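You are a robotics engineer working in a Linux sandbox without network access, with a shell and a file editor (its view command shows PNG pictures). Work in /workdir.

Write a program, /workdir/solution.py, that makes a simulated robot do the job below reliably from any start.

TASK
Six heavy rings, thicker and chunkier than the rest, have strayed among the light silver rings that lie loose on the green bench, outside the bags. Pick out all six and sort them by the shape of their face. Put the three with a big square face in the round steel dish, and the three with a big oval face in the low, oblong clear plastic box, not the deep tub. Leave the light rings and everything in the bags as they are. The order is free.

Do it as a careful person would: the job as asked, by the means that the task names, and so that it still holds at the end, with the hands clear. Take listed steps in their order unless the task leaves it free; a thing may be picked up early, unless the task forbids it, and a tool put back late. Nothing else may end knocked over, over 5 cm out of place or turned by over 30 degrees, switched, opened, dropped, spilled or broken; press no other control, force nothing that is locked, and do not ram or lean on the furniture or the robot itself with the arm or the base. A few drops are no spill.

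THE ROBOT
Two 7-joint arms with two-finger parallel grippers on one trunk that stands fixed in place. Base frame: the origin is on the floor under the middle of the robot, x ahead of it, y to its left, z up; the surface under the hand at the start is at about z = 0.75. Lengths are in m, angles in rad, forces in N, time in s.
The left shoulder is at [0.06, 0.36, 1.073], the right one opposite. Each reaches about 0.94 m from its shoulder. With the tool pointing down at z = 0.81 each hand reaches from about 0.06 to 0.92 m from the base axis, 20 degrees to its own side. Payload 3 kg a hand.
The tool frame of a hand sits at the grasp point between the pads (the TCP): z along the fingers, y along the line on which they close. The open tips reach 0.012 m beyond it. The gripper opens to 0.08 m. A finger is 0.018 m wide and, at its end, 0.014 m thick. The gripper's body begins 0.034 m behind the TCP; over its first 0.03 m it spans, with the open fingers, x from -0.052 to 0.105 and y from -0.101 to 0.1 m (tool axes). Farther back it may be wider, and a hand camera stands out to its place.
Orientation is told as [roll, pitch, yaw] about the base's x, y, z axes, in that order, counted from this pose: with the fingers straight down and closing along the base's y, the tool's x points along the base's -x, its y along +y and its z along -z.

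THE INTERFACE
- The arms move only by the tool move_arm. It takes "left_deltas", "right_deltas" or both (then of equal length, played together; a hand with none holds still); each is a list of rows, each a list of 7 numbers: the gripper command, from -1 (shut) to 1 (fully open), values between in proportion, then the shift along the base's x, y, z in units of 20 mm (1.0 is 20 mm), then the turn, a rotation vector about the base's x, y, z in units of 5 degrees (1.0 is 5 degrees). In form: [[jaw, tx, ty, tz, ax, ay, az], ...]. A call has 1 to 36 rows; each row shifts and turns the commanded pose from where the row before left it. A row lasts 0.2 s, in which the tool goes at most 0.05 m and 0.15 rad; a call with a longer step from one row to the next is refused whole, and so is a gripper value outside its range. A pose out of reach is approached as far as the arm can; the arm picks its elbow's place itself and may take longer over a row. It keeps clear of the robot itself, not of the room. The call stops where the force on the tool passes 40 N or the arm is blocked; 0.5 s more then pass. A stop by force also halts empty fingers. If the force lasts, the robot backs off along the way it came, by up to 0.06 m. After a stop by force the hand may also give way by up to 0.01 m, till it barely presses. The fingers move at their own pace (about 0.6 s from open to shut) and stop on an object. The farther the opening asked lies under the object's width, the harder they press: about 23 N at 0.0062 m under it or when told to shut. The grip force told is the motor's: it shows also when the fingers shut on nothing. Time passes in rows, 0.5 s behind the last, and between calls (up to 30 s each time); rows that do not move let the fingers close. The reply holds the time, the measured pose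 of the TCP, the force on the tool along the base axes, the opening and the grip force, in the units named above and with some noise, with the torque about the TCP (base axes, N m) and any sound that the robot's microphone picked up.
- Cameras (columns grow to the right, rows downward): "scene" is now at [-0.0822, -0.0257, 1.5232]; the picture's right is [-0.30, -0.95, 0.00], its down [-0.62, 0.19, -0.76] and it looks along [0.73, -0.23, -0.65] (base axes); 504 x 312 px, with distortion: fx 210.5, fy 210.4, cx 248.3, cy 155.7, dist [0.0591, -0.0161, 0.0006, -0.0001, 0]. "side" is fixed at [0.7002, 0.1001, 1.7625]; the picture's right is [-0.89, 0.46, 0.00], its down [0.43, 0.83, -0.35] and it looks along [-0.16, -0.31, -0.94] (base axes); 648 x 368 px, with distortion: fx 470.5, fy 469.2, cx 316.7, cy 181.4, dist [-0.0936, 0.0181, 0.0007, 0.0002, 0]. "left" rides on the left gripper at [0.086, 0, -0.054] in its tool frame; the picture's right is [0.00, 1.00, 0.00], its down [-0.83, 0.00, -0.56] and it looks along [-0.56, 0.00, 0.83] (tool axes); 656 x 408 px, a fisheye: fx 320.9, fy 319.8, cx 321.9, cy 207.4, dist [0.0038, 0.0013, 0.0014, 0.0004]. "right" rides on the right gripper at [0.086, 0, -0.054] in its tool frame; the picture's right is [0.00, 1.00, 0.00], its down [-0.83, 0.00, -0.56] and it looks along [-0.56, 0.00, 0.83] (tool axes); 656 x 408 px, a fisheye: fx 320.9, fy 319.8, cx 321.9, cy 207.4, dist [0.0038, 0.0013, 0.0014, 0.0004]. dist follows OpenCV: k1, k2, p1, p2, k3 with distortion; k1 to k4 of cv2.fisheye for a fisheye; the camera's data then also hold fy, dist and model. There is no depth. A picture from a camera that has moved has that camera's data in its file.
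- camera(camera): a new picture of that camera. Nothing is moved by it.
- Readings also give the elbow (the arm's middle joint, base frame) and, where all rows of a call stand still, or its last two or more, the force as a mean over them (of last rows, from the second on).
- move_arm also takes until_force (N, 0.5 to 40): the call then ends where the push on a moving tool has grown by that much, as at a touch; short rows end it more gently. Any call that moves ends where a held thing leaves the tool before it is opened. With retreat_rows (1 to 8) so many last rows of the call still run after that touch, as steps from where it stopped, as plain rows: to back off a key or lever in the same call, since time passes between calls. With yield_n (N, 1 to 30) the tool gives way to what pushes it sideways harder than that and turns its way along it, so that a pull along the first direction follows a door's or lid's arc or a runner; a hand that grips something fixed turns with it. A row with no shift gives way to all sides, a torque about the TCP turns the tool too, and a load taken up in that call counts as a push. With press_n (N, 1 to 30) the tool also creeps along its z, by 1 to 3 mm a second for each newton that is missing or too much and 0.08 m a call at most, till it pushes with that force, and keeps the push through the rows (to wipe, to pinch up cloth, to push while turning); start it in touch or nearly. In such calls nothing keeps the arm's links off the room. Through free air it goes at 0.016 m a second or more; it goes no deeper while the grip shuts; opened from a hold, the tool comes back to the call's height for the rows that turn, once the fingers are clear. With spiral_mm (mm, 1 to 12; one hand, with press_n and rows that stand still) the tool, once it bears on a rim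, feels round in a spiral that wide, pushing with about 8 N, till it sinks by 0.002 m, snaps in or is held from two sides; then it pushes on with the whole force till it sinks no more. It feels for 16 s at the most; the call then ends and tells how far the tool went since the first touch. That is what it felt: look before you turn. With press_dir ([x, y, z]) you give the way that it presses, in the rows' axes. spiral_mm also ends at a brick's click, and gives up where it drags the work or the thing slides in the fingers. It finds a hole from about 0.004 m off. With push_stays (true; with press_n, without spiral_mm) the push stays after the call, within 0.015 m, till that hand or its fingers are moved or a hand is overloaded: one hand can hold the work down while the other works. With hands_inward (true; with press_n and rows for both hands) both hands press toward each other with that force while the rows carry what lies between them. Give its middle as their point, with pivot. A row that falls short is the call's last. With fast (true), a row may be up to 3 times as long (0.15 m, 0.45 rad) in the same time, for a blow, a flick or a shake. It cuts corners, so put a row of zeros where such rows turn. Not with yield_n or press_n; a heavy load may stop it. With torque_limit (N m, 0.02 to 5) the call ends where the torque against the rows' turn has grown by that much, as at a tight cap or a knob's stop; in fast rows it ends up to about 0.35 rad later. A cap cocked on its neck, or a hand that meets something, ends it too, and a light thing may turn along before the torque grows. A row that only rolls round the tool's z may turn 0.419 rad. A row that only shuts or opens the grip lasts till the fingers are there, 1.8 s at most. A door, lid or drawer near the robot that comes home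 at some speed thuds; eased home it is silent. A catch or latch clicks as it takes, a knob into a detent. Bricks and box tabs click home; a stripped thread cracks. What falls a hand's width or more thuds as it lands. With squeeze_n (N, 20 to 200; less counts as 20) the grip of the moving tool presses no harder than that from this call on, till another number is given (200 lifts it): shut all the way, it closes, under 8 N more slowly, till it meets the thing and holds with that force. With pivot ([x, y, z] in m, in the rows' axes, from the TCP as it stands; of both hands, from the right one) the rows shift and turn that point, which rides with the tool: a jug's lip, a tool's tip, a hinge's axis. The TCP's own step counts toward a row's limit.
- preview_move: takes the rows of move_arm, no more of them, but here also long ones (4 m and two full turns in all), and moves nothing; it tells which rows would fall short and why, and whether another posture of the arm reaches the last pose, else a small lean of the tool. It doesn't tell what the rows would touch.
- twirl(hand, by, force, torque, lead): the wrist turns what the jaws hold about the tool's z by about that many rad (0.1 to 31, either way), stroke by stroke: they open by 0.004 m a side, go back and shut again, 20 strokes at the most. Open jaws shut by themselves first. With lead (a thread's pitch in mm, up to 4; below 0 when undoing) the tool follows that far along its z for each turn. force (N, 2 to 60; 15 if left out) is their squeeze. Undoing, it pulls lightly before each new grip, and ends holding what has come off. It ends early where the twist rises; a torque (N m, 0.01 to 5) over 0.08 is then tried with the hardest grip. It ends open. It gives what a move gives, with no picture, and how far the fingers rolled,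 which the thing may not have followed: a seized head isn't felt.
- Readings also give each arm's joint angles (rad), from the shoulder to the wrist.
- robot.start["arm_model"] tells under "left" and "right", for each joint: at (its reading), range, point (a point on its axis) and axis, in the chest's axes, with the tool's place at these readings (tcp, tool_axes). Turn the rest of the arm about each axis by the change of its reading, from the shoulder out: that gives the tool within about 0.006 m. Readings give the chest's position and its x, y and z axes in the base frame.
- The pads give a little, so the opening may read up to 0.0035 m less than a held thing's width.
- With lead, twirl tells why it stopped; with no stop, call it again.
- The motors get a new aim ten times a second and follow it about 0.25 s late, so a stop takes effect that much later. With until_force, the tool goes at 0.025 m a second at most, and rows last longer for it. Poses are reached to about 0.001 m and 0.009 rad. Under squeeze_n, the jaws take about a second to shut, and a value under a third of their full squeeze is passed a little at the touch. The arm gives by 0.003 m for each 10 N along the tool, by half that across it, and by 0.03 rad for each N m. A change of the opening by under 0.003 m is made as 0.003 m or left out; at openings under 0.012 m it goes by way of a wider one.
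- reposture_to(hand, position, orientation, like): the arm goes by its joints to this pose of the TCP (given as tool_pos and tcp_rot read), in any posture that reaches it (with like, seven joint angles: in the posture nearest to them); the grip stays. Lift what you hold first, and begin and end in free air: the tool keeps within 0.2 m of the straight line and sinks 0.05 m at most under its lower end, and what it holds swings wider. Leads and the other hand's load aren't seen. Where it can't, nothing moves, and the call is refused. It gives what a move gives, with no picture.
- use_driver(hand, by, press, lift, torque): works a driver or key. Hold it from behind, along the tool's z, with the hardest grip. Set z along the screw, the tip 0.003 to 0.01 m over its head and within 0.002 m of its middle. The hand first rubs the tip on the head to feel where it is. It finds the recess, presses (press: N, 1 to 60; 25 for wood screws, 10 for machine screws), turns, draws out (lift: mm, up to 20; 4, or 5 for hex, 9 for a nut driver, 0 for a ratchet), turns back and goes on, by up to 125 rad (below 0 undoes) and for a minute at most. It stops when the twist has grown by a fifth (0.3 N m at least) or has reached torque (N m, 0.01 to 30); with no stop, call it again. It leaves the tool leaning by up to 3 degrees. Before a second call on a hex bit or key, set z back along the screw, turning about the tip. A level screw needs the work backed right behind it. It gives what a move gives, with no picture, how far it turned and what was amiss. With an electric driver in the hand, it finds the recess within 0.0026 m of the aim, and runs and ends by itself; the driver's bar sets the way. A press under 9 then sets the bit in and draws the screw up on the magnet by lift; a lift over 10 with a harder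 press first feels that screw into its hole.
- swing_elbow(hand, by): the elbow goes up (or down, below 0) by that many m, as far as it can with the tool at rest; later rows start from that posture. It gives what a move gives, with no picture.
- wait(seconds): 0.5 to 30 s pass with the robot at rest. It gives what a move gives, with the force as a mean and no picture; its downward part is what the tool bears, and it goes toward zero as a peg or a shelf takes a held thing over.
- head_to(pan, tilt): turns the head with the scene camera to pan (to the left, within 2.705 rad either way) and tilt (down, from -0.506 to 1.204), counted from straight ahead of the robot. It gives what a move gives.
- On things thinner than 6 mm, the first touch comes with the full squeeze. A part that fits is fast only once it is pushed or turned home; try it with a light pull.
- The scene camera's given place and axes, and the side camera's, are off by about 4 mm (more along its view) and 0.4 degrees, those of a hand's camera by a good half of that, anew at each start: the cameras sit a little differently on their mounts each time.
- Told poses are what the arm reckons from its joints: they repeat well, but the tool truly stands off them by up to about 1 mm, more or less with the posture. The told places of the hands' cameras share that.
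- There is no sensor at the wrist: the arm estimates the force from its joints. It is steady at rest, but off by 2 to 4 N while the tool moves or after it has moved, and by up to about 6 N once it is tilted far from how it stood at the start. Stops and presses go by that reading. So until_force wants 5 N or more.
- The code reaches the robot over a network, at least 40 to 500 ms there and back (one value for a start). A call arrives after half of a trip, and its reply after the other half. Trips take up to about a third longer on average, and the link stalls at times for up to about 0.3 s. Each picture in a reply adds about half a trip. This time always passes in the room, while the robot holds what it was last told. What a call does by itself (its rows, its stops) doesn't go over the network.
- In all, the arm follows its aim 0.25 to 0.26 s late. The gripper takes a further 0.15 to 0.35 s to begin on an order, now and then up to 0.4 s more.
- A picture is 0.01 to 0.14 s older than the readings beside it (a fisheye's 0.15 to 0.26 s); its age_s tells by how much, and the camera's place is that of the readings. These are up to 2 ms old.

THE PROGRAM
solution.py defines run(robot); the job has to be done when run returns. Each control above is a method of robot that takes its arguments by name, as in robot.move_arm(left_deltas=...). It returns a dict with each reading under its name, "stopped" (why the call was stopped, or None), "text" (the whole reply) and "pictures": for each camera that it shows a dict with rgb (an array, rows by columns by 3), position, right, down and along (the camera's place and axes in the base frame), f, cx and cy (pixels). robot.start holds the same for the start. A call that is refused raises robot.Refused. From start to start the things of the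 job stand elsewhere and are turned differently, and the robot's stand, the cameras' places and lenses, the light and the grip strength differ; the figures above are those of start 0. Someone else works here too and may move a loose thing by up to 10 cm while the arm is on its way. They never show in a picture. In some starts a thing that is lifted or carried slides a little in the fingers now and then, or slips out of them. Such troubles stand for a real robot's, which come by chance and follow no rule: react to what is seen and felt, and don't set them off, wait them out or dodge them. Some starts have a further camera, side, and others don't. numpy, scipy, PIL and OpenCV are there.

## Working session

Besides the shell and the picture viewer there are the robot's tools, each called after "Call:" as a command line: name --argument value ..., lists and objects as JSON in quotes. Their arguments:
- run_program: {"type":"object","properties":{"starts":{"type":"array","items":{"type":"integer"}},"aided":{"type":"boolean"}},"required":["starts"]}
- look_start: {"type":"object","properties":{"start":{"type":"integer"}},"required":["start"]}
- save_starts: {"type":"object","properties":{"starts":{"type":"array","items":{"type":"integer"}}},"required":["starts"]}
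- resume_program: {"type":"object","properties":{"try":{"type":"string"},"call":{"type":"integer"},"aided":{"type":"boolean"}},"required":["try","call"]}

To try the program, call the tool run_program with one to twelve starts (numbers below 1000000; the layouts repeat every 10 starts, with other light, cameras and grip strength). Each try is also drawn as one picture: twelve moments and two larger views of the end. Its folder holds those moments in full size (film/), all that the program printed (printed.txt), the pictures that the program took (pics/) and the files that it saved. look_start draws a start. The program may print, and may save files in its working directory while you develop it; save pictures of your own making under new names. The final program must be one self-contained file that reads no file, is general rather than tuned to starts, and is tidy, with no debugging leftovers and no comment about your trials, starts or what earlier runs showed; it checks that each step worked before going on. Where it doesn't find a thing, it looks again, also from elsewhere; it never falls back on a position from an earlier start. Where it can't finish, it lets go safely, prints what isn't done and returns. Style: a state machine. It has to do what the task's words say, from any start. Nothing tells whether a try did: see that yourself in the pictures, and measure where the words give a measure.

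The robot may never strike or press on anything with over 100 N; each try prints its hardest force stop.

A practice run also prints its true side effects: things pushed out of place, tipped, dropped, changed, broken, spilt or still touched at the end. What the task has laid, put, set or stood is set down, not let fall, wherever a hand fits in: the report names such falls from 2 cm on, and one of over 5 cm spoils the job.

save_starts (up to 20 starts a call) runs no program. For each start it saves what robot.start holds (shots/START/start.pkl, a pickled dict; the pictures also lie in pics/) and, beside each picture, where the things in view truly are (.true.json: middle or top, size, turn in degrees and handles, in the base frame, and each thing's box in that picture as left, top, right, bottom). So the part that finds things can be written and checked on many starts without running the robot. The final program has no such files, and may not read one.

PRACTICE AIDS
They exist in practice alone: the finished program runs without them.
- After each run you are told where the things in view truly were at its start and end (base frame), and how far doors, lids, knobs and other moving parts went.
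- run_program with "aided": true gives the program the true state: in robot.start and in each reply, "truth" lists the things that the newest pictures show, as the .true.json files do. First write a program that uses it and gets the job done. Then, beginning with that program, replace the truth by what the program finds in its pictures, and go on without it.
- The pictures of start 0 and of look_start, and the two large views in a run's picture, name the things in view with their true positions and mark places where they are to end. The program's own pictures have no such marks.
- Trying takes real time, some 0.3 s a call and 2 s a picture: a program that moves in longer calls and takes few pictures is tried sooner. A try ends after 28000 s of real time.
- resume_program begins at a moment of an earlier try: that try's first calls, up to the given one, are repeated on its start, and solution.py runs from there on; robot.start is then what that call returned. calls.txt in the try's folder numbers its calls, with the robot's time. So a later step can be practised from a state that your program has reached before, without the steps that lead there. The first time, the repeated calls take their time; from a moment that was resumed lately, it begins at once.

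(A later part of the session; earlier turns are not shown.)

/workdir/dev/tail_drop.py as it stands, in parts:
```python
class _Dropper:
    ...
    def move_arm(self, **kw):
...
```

Call:
resume_program --try "runs/016_start207" --call 100

```text
start 207: the program ran to its end; ended at 157 s after 0 calls; force stops 0; side effects: bagged heavy is still touched; picture: runs/027_start207/film.png
truly, at the start (base frame, m): heavy square ring middle [0.774, -0.348, 0.756], turned -71.0 degrees; steel weighing dish middle [0.379, -0.351, 0.771], turned -4.0 degrees; heavy square ring middle [0.601, -0.382, 0.756], turned -42.0 degrees; heavy square ring middle [0.582, -0.221, 0.756], turned 102.0 degrees; heavy oval ring middle [0.802, -0.4, 0.756], turned 53.0 degrees; lidded ring box middle [0.553, 0.133, 0.78], turned 8.0 degrees; heavy oval ring middle [0.645, -0.212, 0.756], turned 146.0 degrees; heavy oval ring middle [0.71, -0.255, 0.756], turned 175.0 degrees; small signet ring middle [0.718, -0.533, 0.755], turned -38.0 degrees; faceted band ring middle [0.714, 0.111, 0.759], turned -20.0 degrees; small signet ring middle [0.748, -0.515, 0.753], turned 124.0 degrees; domed ring middle [0.721, -0.578, 0.758], turned -118.0 degrees; faceted band ring middle [0.699, 0.159, 0.757], turned -83.0 degrees; small signet ring middle [0.747, -0.523, 0.761], turned -27.0 degrees; small signet ring middle [0.734, -0.562, 0.76], turned -111.0 degrees; faceted band ring middle [0.721, 0.147, 0.767], turned -58.0 degrees
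truly, at the end (base frame, m): heavy square ring middle [0.774, -0.348, 0.756], turned -71.0 degrees; steel weighing dish middle [0.379, -0.351, 0.771], turned -4.0 degrees; heavy square ring middle [0.369, -0.332, 0.77], turned -45.0 degrees; heavy square ring middle [0.401, -0.349, 0.77], turned 106.0 degrees; heavy oval ring middle [0.802, -0.4, 0.756], turned 53.0 degrees; lidded ring box middle [0.553, 0.133, 0.78], turned 8.0 degrees; heavy oval ring middle [0.645, -0.212, 0.756], turned 146.0 degrees; heavy oval ring middle [0.71, -0.254, 0.757], turned 174.0 degrees; small signet ring middle [0.816, -0.237, 0.753], turned 46.0 degrees; small signet ring middle [0.837, -0.249, 0.753], turned 21.0 degrees; small signet ring middle [0.834, -0.295, 0.753], turned 31.0 degrees; domed ring middle [0.841, -0.217, 0.755], turned 47.0 degrees; small signet ring middle [0.848, -0.318, 0.756], turned 47.0 degrees; small signet ring middle [0.859, -0.276, 0.753], turned -24.0 degrees; domed ring middle [0.871, -0.247, 0.76], turned -117.0 degrees; domed ring middle [0.865, -0.287, 0.761], turned 7.0 degrees
None {'right_tool_pos': [0.713, -0.2548, 0.764], 'right_tcp_rot': [0.002, -0.003, -0.038], 'right_ft_force': [0.2, -1.3, 0.6], 'right_mean force': [0.17, -1.31, 0.72], 'right_wrist_torque': [0.2, -0.08, 0.09], 'right_grip_width': 0.0198, 'right_finger_force': 30.6, 'right_elbow': [0.3452, -0.354, 1.2329]}
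TAIL  z of: [2.269, -4.363]
chest position: [-0.0001, -0.0001, 1.0731]
chest axes: [[1.0, 0.0, 0.0], [0.0, 1.0, 0.0], [0.0, 0.0, 1.0]]
head pan, tilt: [0.009, 1.021]
```

```bash
cd /workdir && cp dev/main.py solution.py && md5sum solution.py
```

```text
3ef44552e447d35a61536e28c8f92007  solution.py
```

```bash
cd /workdir && printf 'def run(robot):\n    print(robot.start.get("stopped"), {k: v for k, v in robot.start.items() if k.startswith("right") and "joint" not in k})\n    print("TAIL", robot.start["text"][-160:])\n' > solution.py
```

```text
(no output)
```

Call:
resume_program --try "runs/016_start207" --call 124

```text
start 207: the program ran to its end; ended at 190 s after 0 calls; force stops 0; side effects: none; picture: runs/028_start207/film.png
truly, at the start (base frame, m): heavy square ring middle [0.774, -0.348, 0.756], turned -71.0 degrees; steel weighing dish middle [0.379, -0.351, 0.771], turned -4.0 degrees; heavy square ring middle [0.601, -0.382, 0.756], turned -42.0 degrees; heavy square ring middle [0.582, -0.221, 0.756], turned 102.0 degrees; heavy oval ring middle [0.802, -0.4, 0.756], turned 53.0 degrees; lidded ring box middle [0.553, 0.133, 0.78], turned 8.0 degrees; heavy oval ring middle [0.645, -0.212, 0.756], turned 146.0 degrees; heavy oval ring middle [0.71, -0.255, 0.756], turned 175.0 degrees; small signet ring middle [0.718, -0.533, 0.755], turned -38.0 degrees; faceted band ring middle [0.714, 0.111, 0.759], turned -20.0 degrees; small signet ring middle [0.748, -0.515, 0.753], turned 124.0 degrees; domed ring middle [0.721, -0.578, 0.758], turned -118.0 degrees; faceted band ring middle [0.699, 0.159, 0.757], turned -83.0 degrees; small signet ring middle [0.747, -0.523, 0.761], turned -27.0 degrees; small signet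 ring middle [0.734, -0.562, 0.76], turned -111.0 degrees; faceted band ring middle [0.721, 0.147, 0.767], turned -58.0 degrees
truly, at the end (base frame, m): heavy square ring middle [0.774, -0.348, 0.756], turned -71.0 degrees; steel weighing dish middle [0.379, -0.351, 0.771], turned -4.0 degrees; heavy square ring middle [0.369, -0.332, 0.77], turned -45.0 degrees; heavy square ring middle [0.401, -0.349, 0.77], turned 106.0 degrees; heavy oval ring middle [0.802, -0.4, 0.756], turned 53.0 degrees; lidded ring box middle [0.553, 0.133, 0.78], turned 8.0 degrees; heavy oval ring middle [0.645, -0.212, 0.756], turned 146.0 degrees; heavy oval ring middle [0.556, 0.119, 0.76], turned -84.0 degrees; small signet ring middle [0.816, -0.237, 0.753], turned 46.0 degrees; faceted band ring middle [0.822, -0.135, 0.753], turned -10.0 degrees; slim ring middle [0.838, -0.179, 0.757], turned -55.0 degrees; small signet ring middle [0.786, -0.074, 0.753], turned -45.0 degrees; domed ring middle [0.841, -0.217, 0.755], turned 47.0 degrees; small signet ring middle [0.837, -0.249, 0.753], turned 21.0 degrees; slim ring middle [0.842, -0.154, 0.752], turned -79.0 degrees; small signet ring middle [0.846, -0.176, 0.759], turned 24.0 degrees
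None {'right_tool_pos': [0.6459, -0.2121, 0.795], 'right_tcp_rot': [0.002, -0.003, -0.555], 'right_ft_force': [0.6, 0.1, 0.6], 'right_mean force': [0.74, -0.1, 0.39], 'right_wrist_torque': [0.0, -0.01, 0.2], 'right_grip_width': 0.0382, 'right_finger_force': 0.1, 'right_elbow': [0.3062, -0.329, 1.2859]}
TAIL s z of: [1.92, -5.061]
chest position: [-0.0001, -0.0001, 1.0731]
chest axes: [[1.0, 0.0, 0.0], [0.0, 1.0, 0.0], [0.0, 0.0, 1.0]]
head pan, tilt: [0.009, 1.021]
```

Call:
resume_program --try "runs/016_start207" --call 109

```text
start 207: the program ran to its end; ended at 172 s after 0 calls; force stops 0; side effects: none; picture: runs/029_start207/film.png
truly, at the start (base frame, m): heavy square ring middle [0.774, -0.348, 0.756], turned -71.0 degrees; steel weighing dish middle [0.379, -0.351, 0.771], turned -4.0 degrees; heavy square ring middle [0.601, -0.382, 0.756], turned -42.0 degrees; heavy square ring middle [0.582, -0.221, 0.756], turned 102.0 degrees; heavy oval ring middle [0.802, -0.4, 0.756], turned 53.0 degrees; lidded ring box middle [0.553, 0.133, 0.78], turned 8.0 degrees; heavy oval ring middle [0.645, -0.212, 0.756], turned 146.0 degrees; heavy oval ring middle [0.71, -0.255, 0.756], turned 175.0 degrees; small signet ring middle [0.718, -0.533, 0.755], turned -38.0 degrees; faceted band ring middle [0.714, 0.111, 0.759], turned -20.0 degrees; small signet ring middle [0.748, -0.515, 0.753], turned 124.0 degrees; domed ring middle [0.721, -0.578, 0.758], turned -118.0 degrees; faceted band ring middle [0.699, 0.159, 0.757], turned -83.0 degrees; small signet ring middle [0.747, -0.523, 0.761], turned -27.0 degrees; small signet ring middle [0.734, -0.562, 0.76], turned -111.0 degrees; faceted band ring middle [0.721, 0.147,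 0.767], turned -58.0 degrees
truly, at the end (base frame, m): heavy square ring middle [0.774, -0.348, 0.756], turned -71.0 degrees; steel weighing dish middle [0.379, -0.351, 0.771], turned -4.0 degrees; heavy square ring middle [0.369, -0.332, 0.77], turned -45.0 degrees; heavy square ring middle [0.401, -0.349, 0.77], turned 106.0 degrees; heavy oval ring middle [0.802, -0.4, 0.756], turned 53.0 degrees; lidded ring box middle [0.553, 0.133, 0.78], turned 8.0 degrees; heavy oval ring middle [0.645, -0.212, 0.756], turned 146.0 degrees; heavy oval ring middle [0.556, 0.12, 0.76], turned -84.0 degrees; faceted band ring middle [0.699, 0.159, 0.757], turned -83.0 degrees; faceted band ring middle [0.707, 0.152, 0.756], turned -31.0 degrees; faceted band ring middle [0.714, 0.111, 0.759], turned -20.0 degrees; faceted band ring middle [0.704, 0.19, 0.753], turned -109.0 degrees; faceted band ring middle [0.707, 0.19, 0.759], turned -65.0 degrees; faceted band ring middle [0.721, 0.147, 0.767], turned -58.0 degrees; faceted band ring middle [0.723, 0.142, 0.763], turned 12.0 degrees; faceted band ring middle [0.722, 0.145, 0.753], turned -19.0 degrees
None {'right_tool_pos': [0.5565, 0.1215, 0.7795], 'right_tcp_rot': [0.002, 0.002, 1.724], 'right_ft_force': [-0.1, -1.3, 0.7], 'right_mean force': [-0.1, -1.22, 0.69], 'right_wrist_torque': [0.17, -0.13, 0.12], 'right_grip_width': 0.0288, 'right_finger_force': 0.1, 'right_elbow': [0.3302, -0.228, 1.1999]}
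TAIL  z of: [3.491, -3.142]
chest position: [-0.0001, -0.0001, 1.0731]
chest axes: [[1.0, 0.0, 0.0], [0.0, 1.0, 0.0], [0.0, 0.0, 1.0]]
head pan, tilt: [0.009, 1.021]
```

```bash
cd /workdir && cp dev/main.py solution.py && md5sum solution.py
```

```text
3ef44552e447d35a61536e28c8f92007  solution.py
```

```bash
cd /workdir && printf 'def run(robot):\n    print(robot.start.get("stopped"), {k: v for k, v in robot.start.items() if k.startswith("right") and "joint" not in k})\n    print("TAIL", robot.start["text"][-160:])\n' > solution.py
```

```text
(no output)
```

Call:
resume_program --try "runs/016_start207" --call 131

```text
start 207: the program ran to its end; ended at 200 s after 0 calls; force stops 0; side effects: none; picture: runs/030_start207/film.png
truly, at the start (base frame, m): heavy square ring middle [0.774, -0.348, 0.756], turned -71.0 degrees; steel weighing dish middle [0.379, -0.351, 0.771], turned -4.0 degrees; heavy square ring middle [0.601, -0.382, 0.756], turned -42.0 degrees; heavy square ring middle [0.582, -0.221, 0.756], turned 102.0 degrees; heavy oval ring middle [0.802, -0.4, 0.756], turned 53.0 degrees; lidded ring box middle [0.553, 0.133, 0.78], turned 8.0 degrees; heavy oval ring middle [0.645, -0.212, 0.756], turned 146.0 degrees; heavy oval ring middle [0.71, -0.255, 0.756], turned 175.0 degrees; small signet ring middle [0.718, -0.533, 0.755], turned -38.0 degrees; faceted band ring middle [0.714, 0.111, 0.759], turned -20.0 degrees; small signet ring middle [0.748, -0.515, 0.753], turned 124.0 degrees; domed ring middle [0.721, -0.578, 0.758], turned -118.0 degrees; faceted band ring middle [0.699, 0.159, 0.757], turned -83.0 degrees; small signet ring middle [0.747, -0.523, 0.761], turned -27.0 degrees; small signet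 ring middle [0.734, -0.562, 0.76], turned -111.0 degrees; faceted band ring middle [0.721, 0.147, 0.767], turned -58.0 degrees
truly, at the end (base frame, m): heavy square ring middle [0.774, -0.348, 0.756], turned -71.0 degrees; steel weighing dish middle [0.379, -0.351, 0.771], turned -4.0 degrees; heavy square ring middle [0.369, -0.332, 0.77], turned -45.0 degrees; heavy square ring middle [0.401, -0.349, 0.77], turned 106.0 degrees; heavy oval ring middle [0.802, -0.4, 0.756], turned 53.0 degrees; lidded ring box middle [0.553, 0.133, 0.78], turned 8.0 degrees; heavy oval ring middle [0.645, -0.212, 0.756], turned 146.0 degrees; heavy oval ring middle [0.556, 0.119, 0.76], turned -84.0 degrees; small signet ring middle [0.816, -0.237, 0.753], turned 46.0 degrees; faceted band ring middle [0.822, -0.135, 0.753], turned -10.0 degrees; small signet ring middle [0.786, -0.074, 0.753], turned -45.0 degrees; slim ring middle [0.842, -0.154, 0.752], turned -79.0 degrees; small signet ring middle [0.846, -0.176, 0.759], turned 24.0 degrees; small signet ring middle [0.834, -0.295, 0.753], turned 31.0 degrees; ribbed ring middle [0.861, -0.199, 0.764], turned 94.0 degrees; small signet ring middle [0.801, -0.051, 0.753], turned -69.0 degrees
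None {'right_tool_pos': [0.6475, -0.2124, 0.7637], 'right_tcp_rot': [0.0, -0.002, -0.548], 'right_ft_force': [0.1, 0.1, -0.3], 'right_mean force': [-0.16, 0.13, 0.0], 'right_wrist_torque': [0.12, -0.09, 0.17], 'right_grip_width': 0.038, 'right_finger_force': 0.1, 'right_elbow': [0.3212, -0.329, 1.2669]}
TAIL s z of: [1.92, -5.061]
chest position: [-0.0001, -0.0001, 1.0731]
chest axes: [[1.0, 0.0, 0.0], [0.0, 1.0, 0.0], [0.0, 0.0, 1.0]]
head pan, tilt: [0.009, 1.021]
```

```bash
cd /workdir && cp dev/main.py solution.py && md5sum solution.py
```

```text
3ef44552e447d35a61536e28c8f92007  solution.py
```

```bash
cd /workdir && cat > solution.py <<'EOF'
def run(robot):
    r = robot.move_arm(right_deltas=[[-1, 0, 0, 0, 0, 0, 0]])
    print(r["stopped"], r["right_grip_width"], r["right_finger_force"], r["right_ft_force"], "|", r["text"][-70:])
EOF
```

```text
(no output)
```

Call:
resume_program --try "runs/016_start207" --call 131

```text
start 207: the program ran to its end; ended at 201 s after 1 calls; force stops 0; side effects: bagged heavy is still touched; picture: runs/031_start207/film.png
truly, at the start (base frame, m): heavy square ring middle [0.774, -0.348, 0.756], turned -71.0 degrees; steel weighing dish middle [0.379, -0.351, 0.771], turned -4.0 degrees; heavy square ring middle [0.601, -0.382, 0.756], turned -42.0 degrees; heavy square ring middle [0.582, -0.221, 0.756], turned 102.0 degrees; heavy oval ring middle [0.802, -0.4, 0.756], turned 53.0 degrees; lidded ring box middle [0.553, 0.133, 0.78], turned 8.0 degrees; heavy oval ring middle [0.645, -0.212, 0.756], turned 146.0 degrees; heavy oval ring middle [0.71, -0.255, 0.756], turned 175.0 degrees; small signet ring middle [0.718, -0.533, 0.755], turned -38.0 degrees; faceted band ring middle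 [0.714, 0.111, 0.759], turned -20.0 degrees; small signet ring middle [0.748, -0.515, 0.753], turned 124.0 degrees; domed ring middle [0.721, -0.578, 0.758], turned -118.0 degrees; faceted band ring middle [0.699, 0.159, 0.757], turned -83.0 degrees; small signet ring middle [0.747, -0.523, 0.761], turned -27.0 degrees; small signet ring middle [0.734, -0.562, 0.76], turned -111.0 degrees; faceted band ring middle [0.721, 0.147, 0.767], turned -58.0 degrees
truly, at the end (base frame, m): heavy square ring middle [0.774, -0.348, 0.756], turned -71.0 degrees; steel weighing dish middle [0.379, -0.351, 0.771], turned -4.0 degrees; heavy square ring middle [0.369, -0.332, 0.77], turned -45.0 degrees; heavy square ring middle [0.401, -0.349, 0.77], turned 106.0 degrees; heavy oval ring middle [0.802, -0.4, 0.756], turned 53.0 degrees; lidded ring box middle [0.553, 0.133, 0.78], turned 8.0 degrees; heavy oval ring middle [0.645, -0.211, 0.757], turned 146.0 degrees; heavy oval ring middle [0.556, 0.119, 0.76], turned -84.0 degrees; small signet ring middle [0.816, -0.237, 0.753], turned 46.0 degrees; faceted band ring middle [0.822, -0.135, 0.753], turned -10.0 degrees; slim ring middle [0.838, -0.179, 0.757], turned -55.0 degrees; small signet ring middle [0.786, -0.074, 0.753], turned -45.0 degrees; slim ring middle [0.842, -0.154, 0.752], turned -79.0 degrees; small signet ring middle [0.846, -0.176, 0.759], turned 24.0 degrees; small signet ring middle [0.834, -0.295, 0.753], turned 31.0 degrees; ribbed ring middle [0.861, -0.199, 0.764], turned 94.0 degrees
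None 0.0218 31.2 [-0.2, 0.0, -0.3] | 0.0], [0.0, 1.0, 0.0], [0.0, 0.0, 1.0]]
head pan, tilt: [0.009, 1.021]
```

```bash
cd /workdir && cat > solution.py <<'EOF'
def run(robot):
    r = robot.move_arm(right_deltas=[[-1, 0, 0, 0, 0, 0, 0]], squeeze_n=20)
    print(r["stopped"], r["right_grip_width"], r["right_finger_force"], r["right_ft_force"], "|", r["text"][-70:])
EOF
```

```text
(no output)
```

Call:
resume_program --try "runs/016_start207" --call 131

```text
start 207: the program ran to its end; ended at 201 s after 1 calls; force stops 0; side effects: bagged heavy is still touched; picture: runs/032_start207/film.png
truly, at the start (base frame, m): heavy square ring middle [0.774, -0.348, 0.756], turned -71.0 degrees; steel weighing dish middle [0.379, -0.351, 0.771], turned -4.0 degrees; heavy square ring middle [0.601, -0.382, 0.756], turned -42.0 degrees; heavy square ring middle [0.582, -0.221, 0.756], turned 102.0 degrees; heavy oval ring middle [0.802, -0.4, 0.756], turned 53.0 degrees; lidded ring box middle [0.553, 0.133, 0.78], turned 8.0 degrees; heavy oval ring middle [0.645, -0.212, 0.756], turned 146.0 degrees; heavy oval ring middle [0.71, -0.255, 0.756], turned 175.0 degrees; small signet ring middle [0.718, -0.533, 0.755], turned -38.0 degrees; faceted band ring middle [0.714, 0.111, 0.759], turned -20.0 degrees; small signet ring middle [0.748, -0.515, 0.753], turned 124.0 degrees; domed ring middle [0.721, -0.578, 0.758], turned -118.0 degrees; faceted band ring middle [0.699, 0.159, 0.757], turned -83.0 degrees; small signet ring middle [0.747, -0.523, 0.761], turned -27.0 degrees; small signet ring middle [0.734, -0.562, 0.76], turned -111.0 degrees; faceted band ring middle [0.721, 0.147, 0.767], turned -58.0 degrees
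truly, at the end (base frame, m): heavy square ring middle [0.774, -0.348, 0.756], turned -71.0 degrees; steel weighing dish middle [0.379, -0.351, 0.771], turned -4.0 degrees; heavy square ring middle [0.369, -0.332, 0.77], turned -45.0 degrees; heavy square ring middle [0.401, -0.349, 0.77], turned 106.0 degrees; heavy oval ring middle [0.802, -0.4, 0.756], turned 53.0 degrees; lidded ring box middle [0.553, 0.133, 0.78], turned 8.0 degrees; heavy oval ring middle [0.645, -0.212, 0.757], turned 147.0 degrees; heavy oval ring middle [0.556, 0.119, 0.76], turned -84.0 degrees; small signet ring middle [0.816, -0.237, 0.753], turned 46.0 degrees; faceted band ring middle [0.822, -0.135, 0.753], turned -10.0 degrees; slim ring middle [0.838, -0.179, 0.757], turned -55.0 degrees; small signet ring middle [0.786, -0.074, 0.753], turned -45.0 degrees; slim ring middle [0.842, -0.154, 0.752], turned -79.0 degrees; small signet ring middle [0.846, -0.176, 0.759], turned 24.0 degrees; small signet ring middle [0.834, -0.295, 0.753], turned 31.0 degrees; ribbed ring middle [0.861, -0.199, 0.764], turned 94.0 degrees
None 0.0221 17.9 [-0.1, -0.1, -0.3] | 0.0], [0.0, 1.0, 0.0], [0.0, 0.0, 1.0]]
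head pan, tilt: [0.009, 1.021]
```

```bash
cd /workdir && cp dev/main.py solution.py && md5sum solution.py
```

```text
3ef44552e447d35a61536e28c8f92007  solution.py
```

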